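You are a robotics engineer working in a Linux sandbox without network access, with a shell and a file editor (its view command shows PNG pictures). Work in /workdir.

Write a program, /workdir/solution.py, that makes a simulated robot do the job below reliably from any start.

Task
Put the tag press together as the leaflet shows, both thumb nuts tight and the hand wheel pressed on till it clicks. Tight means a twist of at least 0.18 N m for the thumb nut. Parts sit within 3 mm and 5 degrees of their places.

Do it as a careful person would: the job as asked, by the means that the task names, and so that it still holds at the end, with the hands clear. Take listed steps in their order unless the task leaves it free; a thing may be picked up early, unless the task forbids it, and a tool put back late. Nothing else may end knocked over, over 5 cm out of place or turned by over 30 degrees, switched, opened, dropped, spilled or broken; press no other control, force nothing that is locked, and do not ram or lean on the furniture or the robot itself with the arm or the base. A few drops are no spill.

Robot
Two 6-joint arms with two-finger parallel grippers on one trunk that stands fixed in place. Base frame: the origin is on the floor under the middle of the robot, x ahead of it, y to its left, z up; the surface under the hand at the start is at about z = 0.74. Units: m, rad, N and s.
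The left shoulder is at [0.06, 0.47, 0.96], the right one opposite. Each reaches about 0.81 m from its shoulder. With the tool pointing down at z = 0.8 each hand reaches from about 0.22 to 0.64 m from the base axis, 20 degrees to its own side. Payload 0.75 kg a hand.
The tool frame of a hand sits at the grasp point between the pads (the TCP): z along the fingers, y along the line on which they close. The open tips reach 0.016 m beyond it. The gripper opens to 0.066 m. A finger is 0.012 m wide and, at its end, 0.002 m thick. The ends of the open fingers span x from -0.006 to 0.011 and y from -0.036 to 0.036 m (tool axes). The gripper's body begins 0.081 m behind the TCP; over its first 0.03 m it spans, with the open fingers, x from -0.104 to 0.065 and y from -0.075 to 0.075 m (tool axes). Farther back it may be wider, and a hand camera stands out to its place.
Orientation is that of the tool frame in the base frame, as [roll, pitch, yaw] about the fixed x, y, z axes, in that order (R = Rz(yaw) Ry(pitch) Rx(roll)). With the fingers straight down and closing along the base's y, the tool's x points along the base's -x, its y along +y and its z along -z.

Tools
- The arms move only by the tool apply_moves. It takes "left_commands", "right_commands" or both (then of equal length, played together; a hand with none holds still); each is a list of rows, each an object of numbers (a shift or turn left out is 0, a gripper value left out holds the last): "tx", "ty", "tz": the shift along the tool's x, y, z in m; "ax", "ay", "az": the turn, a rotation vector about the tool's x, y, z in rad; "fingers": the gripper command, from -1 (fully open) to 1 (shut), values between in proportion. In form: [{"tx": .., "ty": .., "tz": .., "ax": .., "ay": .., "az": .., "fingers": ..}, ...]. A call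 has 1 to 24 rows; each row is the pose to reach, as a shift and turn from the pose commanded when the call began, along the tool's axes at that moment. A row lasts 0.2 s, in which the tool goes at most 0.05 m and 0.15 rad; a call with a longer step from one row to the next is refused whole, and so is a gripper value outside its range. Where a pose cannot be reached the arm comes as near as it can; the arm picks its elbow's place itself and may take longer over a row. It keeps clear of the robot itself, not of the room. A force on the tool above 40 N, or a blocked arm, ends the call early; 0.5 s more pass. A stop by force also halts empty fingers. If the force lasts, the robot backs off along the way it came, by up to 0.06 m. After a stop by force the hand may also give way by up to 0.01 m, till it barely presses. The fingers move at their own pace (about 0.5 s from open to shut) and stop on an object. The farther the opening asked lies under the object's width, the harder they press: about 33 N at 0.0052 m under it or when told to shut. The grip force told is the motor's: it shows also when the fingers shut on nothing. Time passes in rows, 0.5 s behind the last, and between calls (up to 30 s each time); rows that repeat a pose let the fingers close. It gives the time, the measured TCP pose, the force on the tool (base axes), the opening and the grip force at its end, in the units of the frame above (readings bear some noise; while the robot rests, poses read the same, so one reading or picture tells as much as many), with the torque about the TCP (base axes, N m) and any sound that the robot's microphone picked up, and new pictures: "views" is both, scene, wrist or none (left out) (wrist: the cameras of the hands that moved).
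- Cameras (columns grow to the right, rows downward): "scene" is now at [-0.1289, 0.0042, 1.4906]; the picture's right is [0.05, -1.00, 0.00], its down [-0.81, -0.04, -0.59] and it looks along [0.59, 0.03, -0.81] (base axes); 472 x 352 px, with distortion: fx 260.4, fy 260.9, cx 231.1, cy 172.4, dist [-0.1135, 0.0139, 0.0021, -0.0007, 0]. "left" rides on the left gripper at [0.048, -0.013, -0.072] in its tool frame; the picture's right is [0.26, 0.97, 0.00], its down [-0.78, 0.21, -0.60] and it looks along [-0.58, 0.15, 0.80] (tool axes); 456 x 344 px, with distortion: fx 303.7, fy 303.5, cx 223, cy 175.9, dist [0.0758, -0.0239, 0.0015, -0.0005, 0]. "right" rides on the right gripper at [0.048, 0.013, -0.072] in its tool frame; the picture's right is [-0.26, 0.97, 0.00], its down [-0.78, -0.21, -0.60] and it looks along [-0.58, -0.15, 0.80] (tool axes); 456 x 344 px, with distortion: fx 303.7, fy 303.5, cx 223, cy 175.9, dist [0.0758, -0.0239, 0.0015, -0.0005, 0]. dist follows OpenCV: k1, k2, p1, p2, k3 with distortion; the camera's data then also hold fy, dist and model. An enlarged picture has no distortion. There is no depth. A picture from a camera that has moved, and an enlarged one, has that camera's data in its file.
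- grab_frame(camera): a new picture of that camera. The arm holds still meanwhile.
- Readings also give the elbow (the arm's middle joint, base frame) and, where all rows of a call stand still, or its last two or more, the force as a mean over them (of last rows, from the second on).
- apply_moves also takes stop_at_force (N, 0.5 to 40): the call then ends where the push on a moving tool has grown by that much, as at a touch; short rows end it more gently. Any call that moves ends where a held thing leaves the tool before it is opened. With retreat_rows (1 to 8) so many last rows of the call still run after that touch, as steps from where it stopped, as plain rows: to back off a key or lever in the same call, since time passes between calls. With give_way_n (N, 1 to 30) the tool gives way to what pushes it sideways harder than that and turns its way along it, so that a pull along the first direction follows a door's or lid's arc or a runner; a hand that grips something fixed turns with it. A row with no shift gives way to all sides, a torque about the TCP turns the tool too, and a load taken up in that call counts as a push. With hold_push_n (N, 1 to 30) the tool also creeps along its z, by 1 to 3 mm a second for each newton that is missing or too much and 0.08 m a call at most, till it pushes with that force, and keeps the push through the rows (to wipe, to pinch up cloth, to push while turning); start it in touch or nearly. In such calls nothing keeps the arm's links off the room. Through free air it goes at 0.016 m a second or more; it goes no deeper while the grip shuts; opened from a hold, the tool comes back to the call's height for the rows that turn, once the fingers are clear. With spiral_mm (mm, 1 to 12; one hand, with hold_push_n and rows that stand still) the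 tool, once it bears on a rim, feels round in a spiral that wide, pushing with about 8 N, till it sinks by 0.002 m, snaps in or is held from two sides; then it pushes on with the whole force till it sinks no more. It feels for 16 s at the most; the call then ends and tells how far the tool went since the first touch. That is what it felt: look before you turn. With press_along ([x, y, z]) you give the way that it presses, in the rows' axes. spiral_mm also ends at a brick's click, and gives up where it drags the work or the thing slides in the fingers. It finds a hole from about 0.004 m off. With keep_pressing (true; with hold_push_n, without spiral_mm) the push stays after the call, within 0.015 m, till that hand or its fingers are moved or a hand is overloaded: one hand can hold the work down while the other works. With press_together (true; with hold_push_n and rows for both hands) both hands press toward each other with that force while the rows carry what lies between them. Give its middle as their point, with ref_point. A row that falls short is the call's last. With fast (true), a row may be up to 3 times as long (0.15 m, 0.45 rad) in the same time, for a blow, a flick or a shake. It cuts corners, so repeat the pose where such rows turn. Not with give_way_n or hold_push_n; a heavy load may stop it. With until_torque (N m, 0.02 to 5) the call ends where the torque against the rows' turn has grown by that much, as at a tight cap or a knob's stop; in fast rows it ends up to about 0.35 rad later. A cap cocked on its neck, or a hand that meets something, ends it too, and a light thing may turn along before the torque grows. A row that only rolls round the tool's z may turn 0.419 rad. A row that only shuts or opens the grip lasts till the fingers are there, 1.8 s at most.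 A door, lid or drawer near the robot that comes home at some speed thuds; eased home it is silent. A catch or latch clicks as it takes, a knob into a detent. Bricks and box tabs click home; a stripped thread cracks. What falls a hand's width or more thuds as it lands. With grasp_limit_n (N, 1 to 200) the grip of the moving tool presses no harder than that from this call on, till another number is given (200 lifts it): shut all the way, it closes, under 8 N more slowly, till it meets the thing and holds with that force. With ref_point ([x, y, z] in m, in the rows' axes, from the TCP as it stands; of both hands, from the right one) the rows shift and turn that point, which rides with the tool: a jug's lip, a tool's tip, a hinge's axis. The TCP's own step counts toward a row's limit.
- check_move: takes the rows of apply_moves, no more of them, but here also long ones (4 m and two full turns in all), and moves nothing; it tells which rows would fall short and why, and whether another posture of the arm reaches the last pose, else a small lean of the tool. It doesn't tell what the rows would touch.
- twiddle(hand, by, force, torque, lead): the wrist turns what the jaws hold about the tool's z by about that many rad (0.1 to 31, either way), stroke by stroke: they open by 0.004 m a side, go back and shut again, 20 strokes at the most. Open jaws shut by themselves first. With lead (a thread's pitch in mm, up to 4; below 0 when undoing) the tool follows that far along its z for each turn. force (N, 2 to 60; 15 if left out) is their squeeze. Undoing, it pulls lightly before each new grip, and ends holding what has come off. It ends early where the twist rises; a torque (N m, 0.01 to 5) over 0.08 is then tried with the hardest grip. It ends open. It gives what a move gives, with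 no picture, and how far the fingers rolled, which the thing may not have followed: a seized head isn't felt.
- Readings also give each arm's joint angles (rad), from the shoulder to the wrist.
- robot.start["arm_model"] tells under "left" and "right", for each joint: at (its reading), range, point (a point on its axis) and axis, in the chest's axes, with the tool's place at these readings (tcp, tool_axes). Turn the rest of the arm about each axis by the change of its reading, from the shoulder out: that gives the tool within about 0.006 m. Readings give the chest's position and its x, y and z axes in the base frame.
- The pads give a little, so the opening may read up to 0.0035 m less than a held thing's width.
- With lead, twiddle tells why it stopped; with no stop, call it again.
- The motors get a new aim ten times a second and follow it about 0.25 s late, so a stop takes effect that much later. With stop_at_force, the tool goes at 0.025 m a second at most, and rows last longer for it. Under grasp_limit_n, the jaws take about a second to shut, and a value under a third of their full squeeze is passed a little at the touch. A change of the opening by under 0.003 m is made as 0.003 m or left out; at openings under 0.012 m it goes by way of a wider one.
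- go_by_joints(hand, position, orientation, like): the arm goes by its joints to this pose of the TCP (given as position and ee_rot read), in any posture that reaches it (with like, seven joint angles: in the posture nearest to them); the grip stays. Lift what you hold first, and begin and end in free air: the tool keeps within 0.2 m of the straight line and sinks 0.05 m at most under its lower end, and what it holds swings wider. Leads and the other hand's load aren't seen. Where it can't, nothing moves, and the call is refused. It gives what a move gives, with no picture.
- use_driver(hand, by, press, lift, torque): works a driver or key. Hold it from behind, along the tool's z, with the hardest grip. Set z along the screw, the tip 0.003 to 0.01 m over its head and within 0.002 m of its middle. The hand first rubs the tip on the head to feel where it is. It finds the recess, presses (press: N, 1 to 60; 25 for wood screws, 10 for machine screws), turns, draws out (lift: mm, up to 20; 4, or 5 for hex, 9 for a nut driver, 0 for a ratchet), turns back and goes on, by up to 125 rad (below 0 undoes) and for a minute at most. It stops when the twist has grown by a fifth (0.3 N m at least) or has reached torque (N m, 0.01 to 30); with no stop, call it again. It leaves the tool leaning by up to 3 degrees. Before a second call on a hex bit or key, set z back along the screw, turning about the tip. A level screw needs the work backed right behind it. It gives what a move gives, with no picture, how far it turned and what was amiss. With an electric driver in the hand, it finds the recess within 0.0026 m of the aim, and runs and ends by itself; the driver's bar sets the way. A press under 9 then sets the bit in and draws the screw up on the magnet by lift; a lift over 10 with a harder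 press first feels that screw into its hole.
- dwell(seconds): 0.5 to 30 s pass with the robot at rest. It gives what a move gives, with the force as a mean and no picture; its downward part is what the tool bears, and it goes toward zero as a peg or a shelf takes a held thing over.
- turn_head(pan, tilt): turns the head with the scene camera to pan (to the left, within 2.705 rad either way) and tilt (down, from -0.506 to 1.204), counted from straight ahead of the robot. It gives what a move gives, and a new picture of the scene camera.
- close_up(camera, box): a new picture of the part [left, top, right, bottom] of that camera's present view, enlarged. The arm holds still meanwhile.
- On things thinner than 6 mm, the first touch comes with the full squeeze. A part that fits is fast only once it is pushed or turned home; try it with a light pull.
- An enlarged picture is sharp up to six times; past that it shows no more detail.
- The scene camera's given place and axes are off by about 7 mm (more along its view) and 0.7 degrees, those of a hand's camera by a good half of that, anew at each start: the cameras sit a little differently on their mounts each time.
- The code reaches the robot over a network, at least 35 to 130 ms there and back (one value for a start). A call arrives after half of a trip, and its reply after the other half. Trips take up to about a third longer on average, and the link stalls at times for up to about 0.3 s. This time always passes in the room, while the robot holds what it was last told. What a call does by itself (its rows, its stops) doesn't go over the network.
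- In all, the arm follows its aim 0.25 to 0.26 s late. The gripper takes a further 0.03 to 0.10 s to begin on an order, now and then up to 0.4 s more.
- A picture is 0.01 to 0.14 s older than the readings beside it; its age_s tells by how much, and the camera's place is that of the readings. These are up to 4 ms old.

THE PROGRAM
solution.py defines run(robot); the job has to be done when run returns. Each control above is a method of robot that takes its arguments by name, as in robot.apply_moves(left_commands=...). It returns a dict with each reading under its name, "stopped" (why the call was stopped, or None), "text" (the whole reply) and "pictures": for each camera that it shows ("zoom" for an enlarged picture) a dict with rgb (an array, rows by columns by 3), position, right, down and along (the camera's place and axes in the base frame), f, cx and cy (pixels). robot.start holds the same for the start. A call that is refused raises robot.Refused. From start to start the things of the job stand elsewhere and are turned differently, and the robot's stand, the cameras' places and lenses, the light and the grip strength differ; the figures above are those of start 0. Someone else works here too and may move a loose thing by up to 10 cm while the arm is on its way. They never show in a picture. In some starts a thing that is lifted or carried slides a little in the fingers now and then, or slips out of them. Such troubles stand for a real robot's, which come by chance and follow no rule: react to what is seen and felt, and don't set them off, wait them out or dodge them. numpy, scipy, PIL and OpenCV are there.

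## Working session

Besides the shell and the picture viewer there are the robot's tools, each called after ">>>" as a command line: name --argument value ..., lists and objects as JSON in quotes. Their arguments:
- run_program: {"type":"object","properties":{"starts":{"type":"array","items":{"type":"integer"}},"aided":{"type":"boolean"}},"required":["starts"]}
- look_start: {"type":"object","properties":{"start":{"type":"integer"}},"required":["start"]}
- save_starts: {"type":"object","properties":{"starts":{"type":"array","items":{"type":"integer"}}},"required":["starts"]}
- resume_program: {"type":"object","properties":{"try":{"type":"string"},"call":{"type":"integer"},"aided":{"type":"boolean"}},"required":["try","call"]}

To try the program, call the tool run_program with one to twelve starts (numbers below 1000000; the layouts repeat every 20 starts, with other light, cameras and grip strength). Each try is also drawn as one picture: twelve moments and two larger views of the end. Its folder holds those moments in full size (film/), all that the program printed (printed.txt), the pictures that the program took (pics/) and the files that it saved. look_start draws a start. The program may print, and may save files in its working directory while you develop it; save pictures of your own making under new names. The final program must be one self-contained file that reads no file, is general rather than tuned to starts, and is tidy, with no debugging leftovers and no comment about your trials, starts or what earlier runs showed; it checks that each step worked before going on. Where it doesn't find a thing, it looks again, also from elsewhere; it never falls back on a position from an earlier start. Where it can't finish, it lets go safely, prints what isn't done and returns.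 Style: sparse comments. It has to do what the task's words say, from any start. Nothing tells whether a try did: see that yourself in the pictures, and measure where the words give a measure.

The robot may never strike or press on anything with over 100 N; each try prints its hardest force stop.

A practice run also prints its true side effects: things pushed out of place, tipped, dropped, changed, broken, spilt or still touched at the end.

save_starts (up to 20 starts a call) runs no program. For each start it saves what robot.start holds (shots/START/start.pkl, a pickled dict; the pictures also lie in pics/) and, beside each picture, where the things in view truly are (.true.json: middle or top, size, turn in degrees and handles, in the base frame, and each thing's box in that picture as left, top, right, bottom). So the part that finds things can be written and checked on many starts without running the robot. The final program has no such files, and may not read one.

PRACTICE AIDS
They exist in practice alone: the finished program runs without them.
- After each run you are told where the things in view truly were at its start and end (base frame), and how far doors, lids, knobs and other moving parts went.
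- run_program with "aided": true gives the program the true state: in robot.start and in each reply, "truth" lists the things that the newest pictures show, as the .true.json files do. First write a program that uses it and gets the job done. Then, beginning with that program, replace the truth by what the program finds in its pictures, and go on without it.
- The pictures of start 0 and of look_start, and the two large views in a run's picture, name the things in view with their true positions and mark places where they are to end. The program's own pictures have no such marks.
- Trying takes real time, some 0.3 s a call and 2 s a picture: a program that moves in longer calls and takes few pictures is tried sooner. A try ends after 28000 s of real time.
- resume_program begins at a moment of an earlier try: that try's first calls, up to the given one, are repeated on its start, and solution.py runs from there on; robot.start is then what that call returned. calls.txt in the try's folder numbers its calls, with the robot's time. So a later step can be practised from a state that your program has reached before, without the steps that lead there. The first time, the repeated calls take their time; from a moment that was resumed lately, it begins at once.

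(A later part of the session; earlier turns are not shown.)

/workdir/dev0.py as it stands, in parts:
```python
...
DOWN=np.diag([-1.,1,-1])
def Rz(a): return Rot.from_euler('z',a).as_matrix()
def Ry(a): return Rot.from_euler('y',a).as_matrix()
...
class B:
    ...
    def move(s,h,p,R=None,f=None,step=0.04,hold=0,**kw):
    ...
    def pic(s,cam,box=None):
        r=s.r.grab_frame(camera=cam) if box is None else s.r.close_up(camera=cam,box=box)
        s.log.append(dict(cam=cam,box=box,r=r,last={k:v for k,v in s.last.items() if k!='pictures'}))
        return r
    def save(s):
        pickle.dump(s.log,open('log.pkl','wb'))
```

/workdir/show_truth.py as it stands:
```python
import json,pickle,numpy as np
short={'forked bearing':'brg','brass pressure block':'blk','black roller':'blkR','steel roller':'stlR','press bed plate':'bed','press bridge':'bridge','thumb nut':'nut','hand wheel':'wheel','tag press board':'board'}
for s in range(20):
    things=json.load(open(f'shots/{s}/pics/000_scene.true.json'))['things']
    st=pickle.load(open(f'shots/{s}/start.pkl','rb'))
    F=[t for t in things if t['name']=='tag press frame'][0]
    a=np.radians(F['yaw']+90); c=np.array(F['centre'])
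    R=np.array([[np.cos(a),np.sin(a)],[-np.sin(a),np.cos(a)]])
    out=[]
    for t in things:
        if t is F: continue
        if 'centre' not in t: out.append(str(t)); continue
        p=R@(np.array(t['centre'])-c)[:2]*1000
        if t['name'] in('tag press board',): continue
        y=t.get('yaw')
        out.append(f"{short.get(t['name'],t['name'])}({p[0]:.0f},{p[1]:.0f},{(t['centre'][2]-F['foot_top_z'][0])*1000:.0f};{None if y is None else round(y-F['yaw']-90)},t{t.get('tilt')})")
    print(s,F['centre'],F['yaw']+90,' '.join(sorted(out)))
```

View /workdir/tmp/a.png

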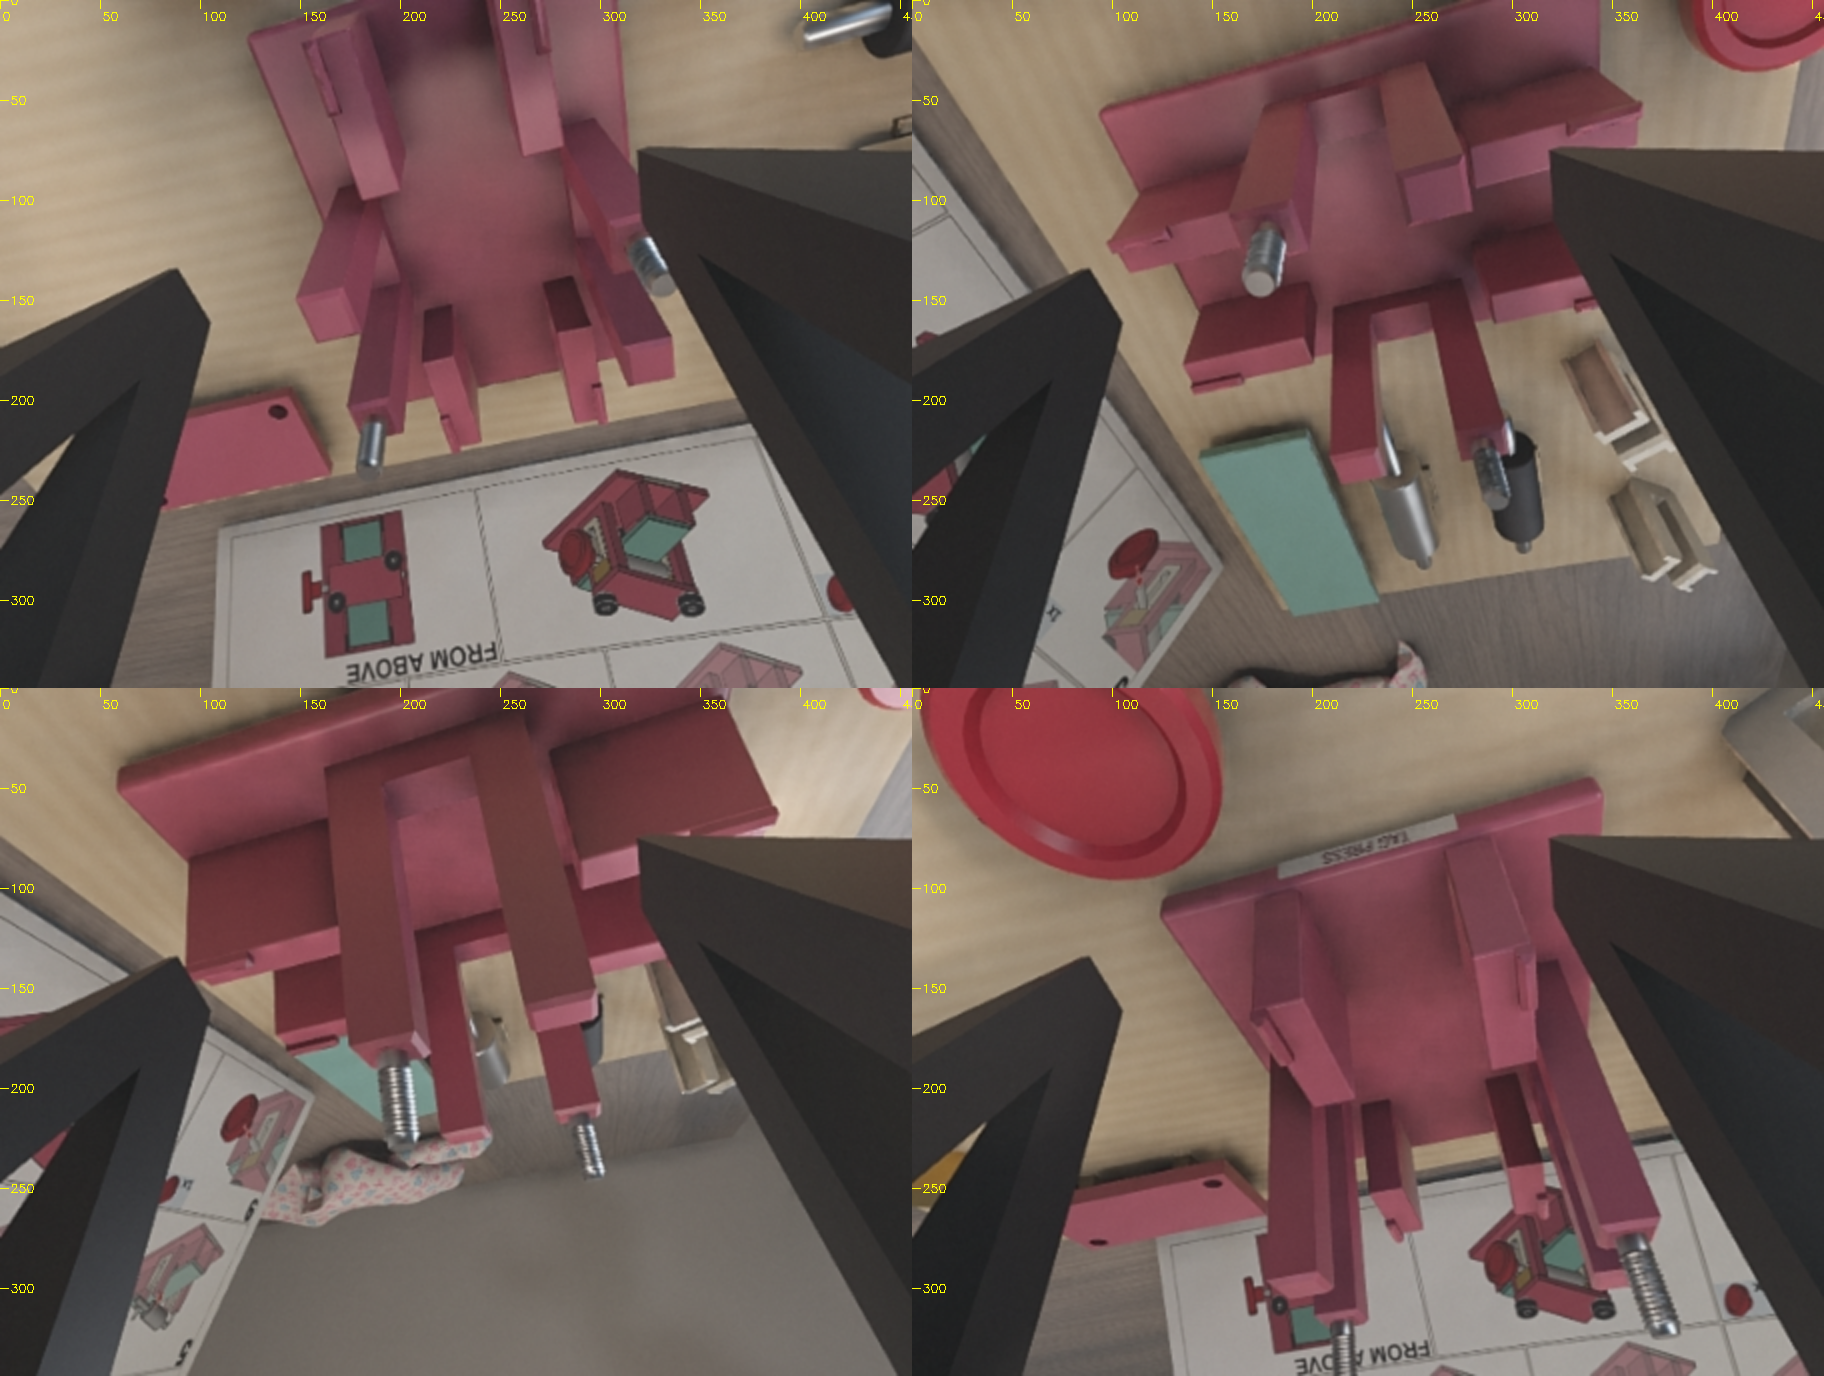

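```bash
cd /workdir; cat > ba0.py <<'EOF'
import pickle,numpy as np,cv2
from scipy.optimize import least_squares
from scipy.spatial.transform import Rotation as Rot
L=pickle.load(open('runs/003_start1/log.pkl','rb'))
obs={3:((0,0),"""-85,-62,tb:248,35; -rx0,-ry1,rh:362,199; -rx0,-ry0,rh:399,190; -rx0,ry0,rh:526,155; -rx0,ry1,rh:562,147; rx0,-ry1,rh:422,362; rx0,-ry0,rh:455,357; rx0,-ry1,tb:424,309; rx0,-ry0,tb:452,305; rx1,-ry0,rh:481,441; rx0,ry0,rh:560,331; rx0,ry1,rh:591,325; rx0,ry0,tb:543,281; rx0,ry1,tb:573,276; rx1,ry0,rh:578,423; px1,py1,ph:674,377; px1,py0,ph:630,385; -px1,-py1,ph:297,298; -px0,-py1,ph:315,342; sx,-sy,122:370,462; -sx,sy,122:660,282"""),
9:((912,0),"""85,-62,tb:1101,112; px1,-py1,tb:1266,108; -px1,-py1,tb:1423,62; -px1,-py1,ph:1461,153; -px0,-py1,ph:1401,168; -px1,-py0,ph:1470,209; -px0,-py0,ph:1410,225; sx,-sy,122:1261,280; -sx,sy,122:1497,497; px1,py0,tb:1334,308; px1,py0,ph:1332,456; -px1,py0,tb:1464,279; px0,py0,sh:1370,318; -px0,py0,sh:1430,303"""),
12:((0,688),"""85,-62,0:120,768; 85,-62,tb:119,792; px1,-py1,tb:326,768; -px1,-py1,tb:525,715; px0,-py1,sh:383,781; -px0,-py1,sh:469,756; px1,-py1,ph:349,1046; -px1,-py1,ph:594,991; -px0,-py1,ph:529,1006; sx,-sy,122:403,1142; -sx,sy,122:594,1175; rx1,-ry1,tb:190,858; -rx0,-ry1,tb:550,752; -rx1,-ry1,tb:728,703; -rx1,-ry1,lh:777,812"""),
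18:((912,688),"""-85,-62,0:1163,900; -85,62,0:1596,778; -85,62,tb:1603,796; -rx1,-ry1,tb:1256,899; -rx1,-ry0,tb:1298,890; -rx1,ry0,tb:1445,848; -rx1,ry1,tb:1485,838; -rx1,ry0,rh:1480,956; -rx0,ry0,rh:1493,1069; -rx0,ry1,rh:1537,1063; -rx0,-ry0,rh:1354,1099; -sx,sy,122:1665,1331""")}
P=dict(tb=10,px0=11,px1=25,py0=35,py1=50,ph=100,rx0=30,rx1=78,ry0=20,ry1=32,rh=50,lh=54,sh=18,sx=18,sy=43)
names=list(P)
F=np.array([450,-60,746.])
def res(x,pr=False):
    p=dict(zip(names,x)); out=[]
    for j,(i,(off,txt)) in enumerate(obs.items()):
        c=L[i]['r']['pictures']['right']
        d=x[len(names)+6*j:][:6]
        R=Rot.from_rotvec(d[3:]).as_matrix()@np.array([c['right'],c['down'],c['along']]).T
        t=c['position']*1000-F+d[:3]
        K=np.array([[c['f'],0,c['cx']],[0,c['fy'],c['cy']],[0,0,1]])
        for it in txt.split(';'):
            a,b=it.split(':'); X=np.array(eval(a,p.copy()),float); uv=(np.array(eval(b))-off)/2-0.25
            q=cv2.projectPoints(((X-t)@R)[None],np.zeros(3),np.zeros(3),K,c['dist'])[0].ravel()
            out+=list(q-uv)
            if pr and np.abs(q-uv).max()>1.2: print(i,a,q-uv)
    return np.array(out)
s=least_squares(res,np.r_[list(P.values()),np.zeros(24)],loss='soft_l1',f_scale=0.7)
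np.set_printoptions(precision=2,suppress=True)
print(dict(zip(names,np.round(s.x,1).tolist()))); D=s.x[len(names):].reshape(-1,6); D[:,3:]*=57.3; print(D); print(res(s.x*np.r_[np.ones(len(names)),np.tile([1,1,1,1/57.3,1/57.3,1/57.3],4)],True).std())
EOF
python3 ba0.py
```

```text
{'tb': 11.6, 'px0': 13.0, 'px1': 28.0, 'py0': 36.8, 'py1': 50.6, 'ph': 99.6, 'rx0': 34.9, 'rx1': 83.6, 'ry0': 21.2, 'ry1': 33.3, 'rh': 52.7, 'lh': 53.7, 'sh': 23.1, 'sx': 20.4, 'sy': 42.9}
[[ 9.25  0.58 -3.48  0.7   1.2  -0.03]
 [-1.5   4.95 -4.05  0.51  0.91 -0.12]
 [-1.02  5.48  0.24  0.83  0.09 -0.55]
 [ 9.34 -4.01 -3.94  1.16  1.11  0.09]]
3 -85,-62,tb [-0.07  1.46]
3  rx0,-ry0,rh [-1.22 -0.76]
3  sx,-sy,122 [0.28 3.45]
9 85,-62,tb [0.13 1.62]
9  -px0,-py1,ph [-1.72  0.84]
9  -px1,py0,tb [-1.27  0.27]
9  px0,py0,sh [-0.54 -1.22]
12 85,-62,0 [ 1.2 -3. ]
12  -px1,-py1,tb [-2.26 -3.45]
12  px0,-py1,sh [-0.96  1.31]
12  -px0,-py1,sh [ 2.1  -0.16]
12  -rx1,-ry1,tb [-1.71 -2.42]
18 -85,-62,0 [ 0.15 -2.09]
18  -85,62,0 [-3.41 -1.06]
18  -85,62,tb [0.3  1.89]
18  -rx1,ry1,tb [ 3.05 -0.75]
0.9971821998934759
```

```bash
cd /workdir
mkdir -p src; cat > src/a_geom.py <<'EOF'
"""Puts the tag press together. Lengths are in mm except in the calls to the robot."""
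import cv2
import numpy as np
from scipy.optimize import least_squares
from scipy.spatial import ConvexHull
from scipy.spatial.transform import Rotation

DEG = np.pi / 180
EX, EY, EZ = np.eye(3)


# ---------------------------------------------------------------- poses

def rot(v):
    return cv2.Rodrigues(np.asarray(v, float))[0]


def rotvec(R):
    return Rotation.from_matrix(R[:3, :3]).as_rotvec()


def pose(p=(0, 0, 0), R=None):
    T = np.eye(4)
    T[:3, 3] = p
    if R is not None:
        T[:3, :3] = R
    return T


def turn(axis, angle):
    return pose(R=rot(np.asarray(axis, float) * angle))


def inv(T):
    return pose(-T[:3, :3].T @ T[:3, 3], T[:3, :3].T)


def apply(T, P):
    return np.asarray(P, float) @ T[:3, :3].T + T[:3, 3]


def unit(v):
    v = np.asarray(v, float)
    return v / (np.linalg.norm(v, axis=-1, keepdims=True) + 1e-12)


def wrap(a, period=2 * np.pi):
    return (a + period / 2) % period - period / 2


def twist(T):
    return np.r_[T[:3, 3], rotvec(T)]


def screw(x):
    return pose(x[:3], rot(x[3:]))


def yaw_of(T):
    return np.arctan2(T[1, 0], T[0, 0])


def tilt_of(T):
    return np.arccos(np.clip(T[2, 2], -1, 1))


def align(a, b):
    """The smallest rotation that takes direction a to direction b."""
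    a, b = unit(a), unit(b)
    c = np.cross(a, b)
    return rot(unit(c) * np.arctan2(np.linalg.norm(c), a @ b))


# ---------------------------------------------------------------- solids

class Solid:
    """A convex polyhedron."""

    def __init__(self, points, edges=True):
        self.points = np.asarray(points, float)
        hull = ConvexHull(self.points)
        eq = hull.equations
        self.planes = eq[np.unique(eq.round(4), axis=0, return_index=True)[1]]
        self.faces = hull.simplices
        self.lines = []
        self.round = None
        if edges:
            for i, (face, near) in enumerate(zip(hull.simplices, hull.neighbors)):
                for k, j in enumerate(near):
                    if j > i and eq[i, :3] @ eq[j, :3] < 0.95:
                        self.lines.append(self.points[np.delete(face, k)])


def box(x, y, z, edges=True):
    return Solid([(a, b, c) for a in x for b in y for c in z], edges)


def circle(centre, axis, radius, n):
    """Points on a circle and the tangents there."""
    R = align(EZ, axis) if axis[2] > -0.99 else np.diag([1., -1, -1])
    a = (np.arange(n) + 0.5) * 2 * np.pi / n
    out = np.c_[np.cos(a), np.sin(a), 0 * a] @ R.T
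    return np.asarray(centre, float) + radius * out, np.cross(axis, out)


def cylinder(a, b, radius, end_radius=None):
    a, b = np.asarray(a, float), np.asarray(b, float)
    radii = radius, end_radius or radius
    axis = unit(b - a)
    s = Solid(np.vstack([circle(c, axis, r, 16)[0] for c, r in zip((a, b), radii)]), edges=False)
    s.round = a, b, radii
    return s


class Shape:
    """A union of solids, with sample points on its true edges. Rings are further round edges."""

    def __init__(self, solids, rings=(), pitch=2.0):
        self.solids, self.pitch = solids, pitch
        self.planes = np.vstack([s.planes for s in solids])
        self.first = np.cumsum([0] + [len(s.planes) for s in solids[:-1]])
        self.points = np.vstack([s.points for s in solids])
        P, D = [np.zeros((0, 3))], [np.zeros((0, 3))]
        for s in solids:
            for a, b in s.lines:
                n = max(1, int(np.linalg.norm(b - a) / pitch))
                P.append(a + (b - a) * ((np.arange(n) + 0.5) / n)[:, None])
                D.append(np.tile(unit(b - a), (n, 1)))
        P, D = np.vstack(P), np.vstack(D)
        u = unit(np.cross(D, EX) + 2 * np.cross(D, EY) * (abs(D[:, :1]) > 0.9))
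        v = np.cross(D, u)
        filled = sum(self.holds(P + 0.2 * (np.cos(a) * u + np.sin(a) * v)).astype(int)
                     for a in (np.arange(16) + 0.5) * np.pi / 8)
        keep = (filled != 8) & (filled < 15)
        P, D = [P[keep]], [D[keep]]
        rings = list(rings)
        for s in solids:
            if s.round:
                a, b, radii = s.round
                rings += [(c, unit(b - a), r) for c, r in zip((a, b), radii)]
        for c, axis, r in rings:
            p, d = circle(c, np.asarray(axis, float), r, max(12, int(2 * np.pi * r / pitch)))
            P.append(p)
            D.append(d)
        self.P, self.D = np.vstack(P), np.vstack(D)

    def depth(self, P):
        """About how far the points lie outside the shape (below 0: inside)."""
        d = P @ self.planes[:, :3].T + self.planes[:, 3]
        return np.maximum.reduceat(d, self.first, axis=1).min(axis=1)

    def holds(self, P):
        return self.depth(P) < 0

    def hides(self, eye, P, grow=-0.15):
        """Which points are hidden from the eye by this shape."""
        n = self.planes[:, :3].astype(np.float32)
        gap = (grow - self.planes[:, 3] - self.planes[:, :3] @ eye).astype(np.float32)
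        rate = (P - eye).astype(np.float32) @ n.T
        rate[rate == 0] = 1e-9
        t = gap / rate
        enter = np.maximum.reduceat(np.where(rate < 0, t, 0), self.first, axis=1)
        leave = np.minimum.reduceat(np.where(rate > 0, t, 1), self.first, axis=1)
        return (np.maximum(enter, 0) < np.minimum(leave, 1)).any(axis=1)

    def edges(self, eye):
        """The edge and outline samples that the shape itself doesn't hide from the eye."""
        P, D = [self.P], [self.D]
        for s in self.solids:
            if s.round:
                a, b, (ra, rb) = s.round
                axis = unit(b - a)
                off = (eye - a) - axis * ((eye - a) @ axis)
                c = ra / (np.linalg.norm(off) + 1e-9)
                if c < 0.9:
                    n = max(1, int(np.linalg.norm(b - a) / self.pitch))
                    k = ((np.arange(n) + 0.5) / n)[:, None]
                    for sign in (-1, 1):
                        out = c * unit(off) + sign * np.sqrt(1 - c * c) * np.cross(axis, unit(off))
                        p, q = a + ra * out, b + rb * out
                        P.append(p + (q - p) * k)
                        D.append(np.tile(unit(q - p), (n, 1)))
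        P, D = np.vstack(P), np.vstack(D)
        seen = ~self.hides(eye, P)
        return P[seen], D[seen]
EOF
cat > src/b_view.py <<'EOF'


# ---------------------------------------------------------------- pictures

class View:
    """One picture. Poses that go with it are in the camera's axes: right, down, along."""

    def __init__(self, pic):
        self.rgb = np.asarray(pic['rgb'])[..., :3].astype(np.uint8)
        self.h, self.w = self.rgb.shape[:2]
        self.f = np.array([pic['f'], pic.get('fy', pic['f'])], float)
        self.c = np.array([pic['cx'], pic['cy']], float)
        self.dist = np.asarray(pic.get('dist', np.zeros(5)), float)
        R = Rotation.from_matrix(np.array([pic['right'], pic['down'], pic['along']]).T).as_matrix()
        self.told = pose(1000 * np.asarray(pic['position'], float), R)
        smooth = cv2.GaussianBlur(self.rgb.astype(np.float32), (0, 0), 0.7)
        log = np.log(smooth + 12)
        r, g, b = np.moveaxis(log, 2, 0)
        self.tone = np.dstack([(r + g + b) / 3, 1.2 * (r - g), 1.2 * (g - b)]).astype(np.float32)
        self._oriented = None

    def project(self, P):
        z = np.maximum(P[..., 2], 1.0)
        x, y = P[..., 0] / z, P[..., 1] / z
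        k1, k2, p1, p2, k3 = self.dist
        r2 = np.minimum(x * x + y * y, 2.0)
        k = 1 + r2 * (k1 + r2 * (k2 + r2 * k3))
        return np.stack([x * k + 2 * p1 * x * y + p2 * (r2 + 2 * x * x),
                         y * k + p1 * (r2 + 2 * y * y) + 2 * p2 * x * y], -1) * self.f + self.c

    def rays(self, uv):
        K = np.array([[self.f[0], 0, self.c[0]], [0, self.f[1], self.c[1]], [0, 0, 1]])
        xy = cv2.undistortPoints(np.asarray(uv, float).reshape(-1, 1, 2), K, self.dist)[:, 0]
        return np.c_[xy, np.ones(len(xy))]

    def inside(self, uv, margin=3):
        return ((uv >= margin) & (uv <= [self.w - 1 - margin, self.h - 1 - margin])).all(-1)

    def sample(self, image, uv):
        uv = uv.astype(np.float32)
        return cv2.remap(image, uv[..., 0], uv[..., 1], cv2.INTER_LINEAR, borderMode=cv2.BORDER_REPLICATE)

    def oriented(self):
        """Edge strength from 0 to 1 for eight directions of the normal."""
        if self._oriented is None:
            gx = cv2.Sobel(self.tone, cv2.CV_32F, 1, 0, scale=0.125)
            gy = cv2.Sobel(self.tone, cv2.CV_32F, 0, 1, scale=0.125)
            maps = []
            for a in np.arange(8) * np.pi / 8:
                across = np.linalg.norm(gx * np.cos(a) + gy * np.sin(a), axis=2)
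                along = np.linalg.norm(gy * np.cos(a) - gx * np.sin(a), axis=2)
                s = np.maximum(across - 1.5 * along, 0)
                maps.append((s / (s + 0.03)).astype(np.float32))
            self._oriented = np.array(maps)
        return self._oriented

    def outline(self, shape, T, others=()):
        """Visible edge samples of a shape at pose T: model points, pixels and unit normals."""
        P, D = shape.edges(inv(T)[:3, 3])
        C = apply(T, P)
        uv = self.project(C)
        keep = (C[:, 2] > 15) & self.inside(uv)
        for other, U, grow in others:
            if keep.any():
                back = inv(U)
                keep[keep] = ~other.hides(back[:3, 3], apply(back, C[keep]), grow)
        P, D, C, uv = P[keep], D[keep], C[keep], uv[keep]
        d = self.project(C + 0.5 * D @ T[:3, :3].T) - uv
        size = np.linalg.norm(d, axis=1)
        keep = size * C[:, 2] / self.f[0] > 0.15
        return P[keep], uv[keep], (d / (size[:, None] + 1e-9))[keep][:, ::-1] * [1, -1]

    def find_edges(self, uv, normal, reach):
        """Offsets and strengths of the three strongest edges along each normal."""
        s = np.arange(-reach - 2, reach + 3)
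        line = uv[:, None] + normal[:, None] * s[None, :, None]
        side = (normal[:, ::-1] * [1, -1])[:, None]
        tone = sum(self.sample(self.tone, line + k * side) for k in (-1.5, 0, 1.5)) / 3
        g = np.linalg.norm(tone[:, 2:] - tone[:, :-2], axis=2) / 2
        a, b, c = g[:, :-2], g[:, 1:-1], g[:, 2:]
        peak = np.where((b >= a) & (b > c), b, 0)
        offset = s[2:-2] + 0.5 * (a - c) / np.minimum(a - 2 * b + c, -1e-9)
        best = np.argsort(-peak, axis=1)[:, :3]
        return np.take_along_axis(offset, best, 1), np.take_along_axis(peak, best, 1)
EOF
cat > devlib.py <<'EOF'
import glob,pickle,sys,json
for f in sorted(glob.glob('/workdir/src/[a-y]_*.py')):
    exec(compile(open(f).read(),f,'exec'),globals())
np.set_printoptions(precision=2,suppress=True,linewidth=200)
def draw(view,items,s=2,gain=1.0):
    im=cv2.resize(np.clip(view.rgb*gain,0,255).astype(np.uint8),None,fx=s,fy=s,interpolation=cv2.INTER_CUBIC)
    cols=[(0,255,0),(0,255,255),(255,255,0),(255,128,0),(255,255,255),(0,128,255)]
    for k,it in enumerate(items):
        P,uv,n=view.outline(it[0],it[1],it[2] if len(it)>2 else ())
        for q in uv: cv2.circle(im,(int(round((q[0]+.5)*s-.5)),int(round((q[1]+.5)*s-.5))),1 if s>1.6 else 0,cols[k%6],-1)
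    return im
def tile(ims,cols,out='tmp/a.png'):
    h=max(i.shape[0] for i in ims); w=max(i.shape[1] for i in ims)
    M=np.zeros((h*((len(ims)+cols-1)//cols),w*cols,3),np.uint8)
    for k,i in enumerate(ims): M[k//cols*h:][:i.shape[0],k%cols*w:][:,:i.shape[1]]=i
    cv2.imwrite(out,M[:,:,::-1])
EOF
cat dev0.py > solution.py; cat >> solution.py <<'EOF'
def run(robot):
    b=B(robot)
    def look(h,target,yaw,pitch,dist,size,tag):
        R=Rz(yaw)@Ry(pitch)@DOWN
        s=-1 if h=='left' else 1
        cam=np.array([0.048,0.013*s,-0.072]); al=np.array([-0.58,-0.15*s,0.8]); dn=np.array([-0.78,-0.21*s,-0.6])
        ray=al-0.33*dn; ray/=np.linalg.norm(ray)
        p=np.array(target)-R@(cam+dist*ray)
        cur=b.pose(h)[0]
        b.move(h,[cur[0],cur[1],max(cur[2],0.92)],b.pose(h)[1])
        b.move(h,[p[0],p[1],max(p[2],0.92)],R)
        b.move(h,p,R,hold=2)
        r=b.pic(h); b.log[-1]['tag']=tag
        c=r['pictures'][h]; d=np.array(target)-c['position']; z=d@c['along']
        u=c['cx']+c['f']*(d@c['right'])/z; v=c['cy']+c['f']*(d@c['down'])/z; w=c['f']*size/z
        w=min(w,200); u=np.clip(u,w,456-w); v=np.clip(v,w*.75,344-w*.75)
        b.pic(h,[int(u-w),int(v-.75*w),int(u+w),int(v+.75*w)]); b.log[-1]['tag']=tag
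    b.move('right',[0.3,-0.35,1.0],DOWN)
    for yaw,pitch in ((0,0.3),(-1.2,-0.3),(-0.7,0)):
        look('left',[0.344,0.156,0.772],yaw,pitch,0.19,0.055,'brg')
    for yaw,pitch in ((0,0.2),(-1.3,-0.3)):
        look('left',[0.475,0.105,0.76],yaw,pitch,0.2,0.085,'steel')
        look('left',[0.415,0.115,0.76],yaw,pitch,0.2,0.085,'black')
        look('left',[0.54,0.122,0.76],yaw,min(pitch,0),0.22,0.11,'bed')
    b.move('left',[0.35,0.35,1.0],DOWN)
    for yaw,pitch in ((0,0.2),(1.3,-0.4)):
        look('right',[0.474,-0.292,0.755],yaw,pitch,0.17,0.035,'blk')
        look('right',[0.325,-0.232,0.754],yaw,pitch,0.17,0.035,'nut')
        look('right',[0.317,-0.108,0.76],yaw,pitch,0.18,0.05,'wheel')
        look('right',[0.538,-0.22,0.76],yaw,min(pitch,0),0.19,0.075,'bridge')
    b.save()
EOF
```

```text
(no output)
```

>>> run_program --starts '[1]'

```text
start 1: the program ran to its end; ended at 77 s after 87 calls; force stops 0; side effects: none; picture: runs/004_start1/film.png
truly, at the start (base frame, m): forked bearing middle [0.366, 0.05, 0.772], turned 28.0 degrees; brass pressure block middle [0.474, -0.292, 0.755], turned 138.0 degrees; forked bearing middle [0.344, 0.156, 0.772], turned 52.0 degrees; brass pressure block middle [0.384, -0.317, 0.755], turned -168.0 degrees; black roller middle [0.415, 0.115, 0.76], turned 0.0 degrees; steel roller middle [0.475, 0.105, 0.76], turned 1.0 degrees; press bed plate middle [0.54, 0.122, 0.76], turned 0.0 degrees; press bridge middle [0.538, -0.22, 0.76], turned -90.0 degrees; thumb nut middle [0.317, -0.298, 0.754], turned 127.0 degrees; thumb nut middle [0.325, -0.232, 0.754], turned 172.0 degrees; hand wheel middle [0.317, -0.108, 0.76], turned -110.0 degrees; tag press frame middle [0.45, -0.06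, 0.807], turned -90.0 degrees; tag press board middle [0.44, -0.06, 0.748], turned -90.0 degrees; tea towel middle [0.643, 0.377, 0.762], its own corners [[0.779, 0.391, 0.741], [0.659, 0.439, 0.741], [0.516, 0.293, 0.741], [0.623, 0.431, 0.77]], 20% lying open; tag press leaflet middle [0.702, -0.048, 0.873], turned -90.0 degrees
truly, at the end (base frame, m): forked bearing middle [0.366, 0.05, 0.772], turned 28.0 degrees; brass pressure block middle [0.474, -0.292, 0.755], turned 138.0 degrees; forked bearing middle [0.344, 0.156, 0.772], turned 52.0 degrees; brass pressure block middle [0.384, -0.317, 0.755], turned -168.0 degrees; black roller middle [0.415, 0.115, 0.76], turned 0.0 degrees; steel roller middle [0.475, 0.105, 0.76], turned 1.0 degrees; press bed plate middle [0.54, 0.122, 0.76], turned 0.0 degrees; press bridge middle [0.538, -0.22, 0.76], turned -90.0 degrees; thumb nut middle [0.317, -0.298, 0.754], turned 127.0 degrees; thumb nut middle [0.325, -0.232, 0.754], turned 172.0 degrees; hand wheel middle [0.317, -0.108, 0.76], turned -110.0 degrees; tag press frame middle [0.45, -0.06, 0.807], turned -90.0 degrees; tag press board middle [0.44, -0.06, 0.748], turned -90.0 degrees; tag press leaflet middle [0.702, -0.048, 0.873], turned -90.0 degrees; tea towel middle [0.643, 0.377, 0.762], its own corners [[0.779, 0.391, 0.741], [0.659, 0.439, 0.741], [0.516, 0.293, 0.741], [0.623, 0.431, 0.77]], 20% lying open
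t t 47.0 err [ -2.3  -1.3 -15.5] [-0.524   2.003   0.5774] F [-0.1, 0.7, -3.9] [0.03, -0.08, 0.08] w 0.0661 None
right t 48.6 err [ 7.4139 -0.3416  5.    ] [ 0.0887 -1.146  -0.1085] F [7.2, 4.6, -0.5] [-0.09, 0.05, 0.17] w 0.0661 None
right t 50.3 err [2.1139 1.9584 7.2761] [ 0.8132 -0.9804 -1.0525] F [2.2, 0.5, 3.2] [-0.1, 0.07, -0.1] w 0.0661 None
right t 51.5 err [ -4.3  -2.  -10.4] [-0.8909  1.4442  0.4666] F [-0.1, -0.5, -4.4] [0.12, -0.02, 0.06] w 0.0661 None
right t 52.9 err [-0.2654 -2.1087  7.2   ] [ 0.0924 -0.8591  0.3603] F [-5.4, -8.0, -1.1] [0.07, -0.07, 0.12] w 0.0661 None
right t 54.2 err [2.9346 3.2913 3.7688] [ 0.3675 -0.7464 -0.565 ] F [0.8, 0.7, 3.9] [0.04, -0.13, -0.13] w 0.0661 None
right t 55.5 err [ -3.1  -2.2 -16.4] [-1.462   1.6117  0.7006] F [-0.2, 0.6, -4.8] [0.08, -0.05, 0.07] w 0.0661 None
right t 57.2 err [-3.1327  1.6241  9.9   ] [ 1.1783 -0.2927 -0.6039] F [-12.0, -4.7, -2.5] [0.06, -0.05, -0.11] w 0.0661 None
right t 58.6 err [4.3673 2.8241 6.5433] [ 0.7213 -0.8023 -0.0289] F [1.7, 0.4, 3.4] [-0.01, 0.14, -0.12] w 0.0661 None
right t 59.8 err [ -3.8  -2.3 -21.5] [-1.1003  2.0047  0.129 ] F [0.6, 0.4, -4.1] [0.07, -0.01, -0.07] w 0.0661 None
right t 62.5 err [4.059  1.6589 8.5   ] [ 0.7621 -0.898  -0.1954] F [8.7, 1.5, -1.7] [-0.04, -0.06, -0.11] w 0.0661 None
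right t 64.0 err [1.659  0.1589 7.1754] [ 0.3809 -1.2258  0.3128] F [-1.1, 0.8, 2.7] [0.09, 0.03, -0.08] w 0.0661 None
right t 65.2 err [ -5.2  -1.3 -13.8] [-0.4036  1.5906  0.0408] F [0.5, -0.4, -4.6] [0.0, -0.1, 0.06] w 0.0661 None
right t 66.6 err [7.659  0.9589 6.9   ] [-0.0785 -0.9403  0.0984] F [6.3, 2.1, -0.8] [0.0, 0.06, 0.06] w 0.0661 None
right t 68.2 err [ 0.059  -0.6411  4.7754] [ 0.5228 -1.1076 -0.6515] F [1.5, -0.2, 4.8] [-0.05, 0.13, 0.0] w 0.0661 None
right t 69.6 err [-5.1 -2.4 -7.8] [-0.9368  1.5339  0.5777] F [-0.2, 0.0, -4.7] [0.02, -0.08, 0.06] w 0.0661 None
right t 71.0 err [ 0.3421 -3.1648  5.3   ] [-0.1067 -0.605   0.0615] F [-5.2, -5.4, -0.6] [-0.09, 0.1, 0.14] w 0.0661 None
right t 72.4 err [8.3421 5.5352 4.6314] [ 0.5942 -0.854  -0.4808] F [1.3, 0.5, 3.2] [-0.09, 0.15, 0.0] w 0.0661 None
right t 73.6 err [ -4.9  -4.2 -13.6] [-1.2626  1.0127  0.2684] F [1.3, -1.5, -4.2] [0.03, -0.07, 0.05] w 0.0661 None
right t 75.6 err [-4.0749  2.8115  8.6   ] [ 0.9376  0.3692 -0.2188] F [-9.1, -1.4, 0.0] [-0.03, -0.02, -0.11] w 0.0661 None
right t 77.0 err [5.8251 2.9115 3.9873] [ 0.4034 -0.6904 -0.1479] F [2.4, 0.9, 3.8] [-0.04, 0.13, -0.01] w 0.0661 None
```

```bash
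cd /workdir; python3 - <<'EOF'
from devlib import *
L=pickle.load(open('runs/004_start1/log.pkl','rb'))
Z=[(i,l) for i,l in enumerate(L) if l['box']]
ims=[]
for i,l in Z:
    im=l['r']['pictures']['zoom']['rgb'].copy(); cv2.putText(im,f"{i} {l['tag']}",(5,20),0,0.6,(255,255,0),2); ims.append(im)
tile(ims,4)
EOF
```

```text
(no output)
```

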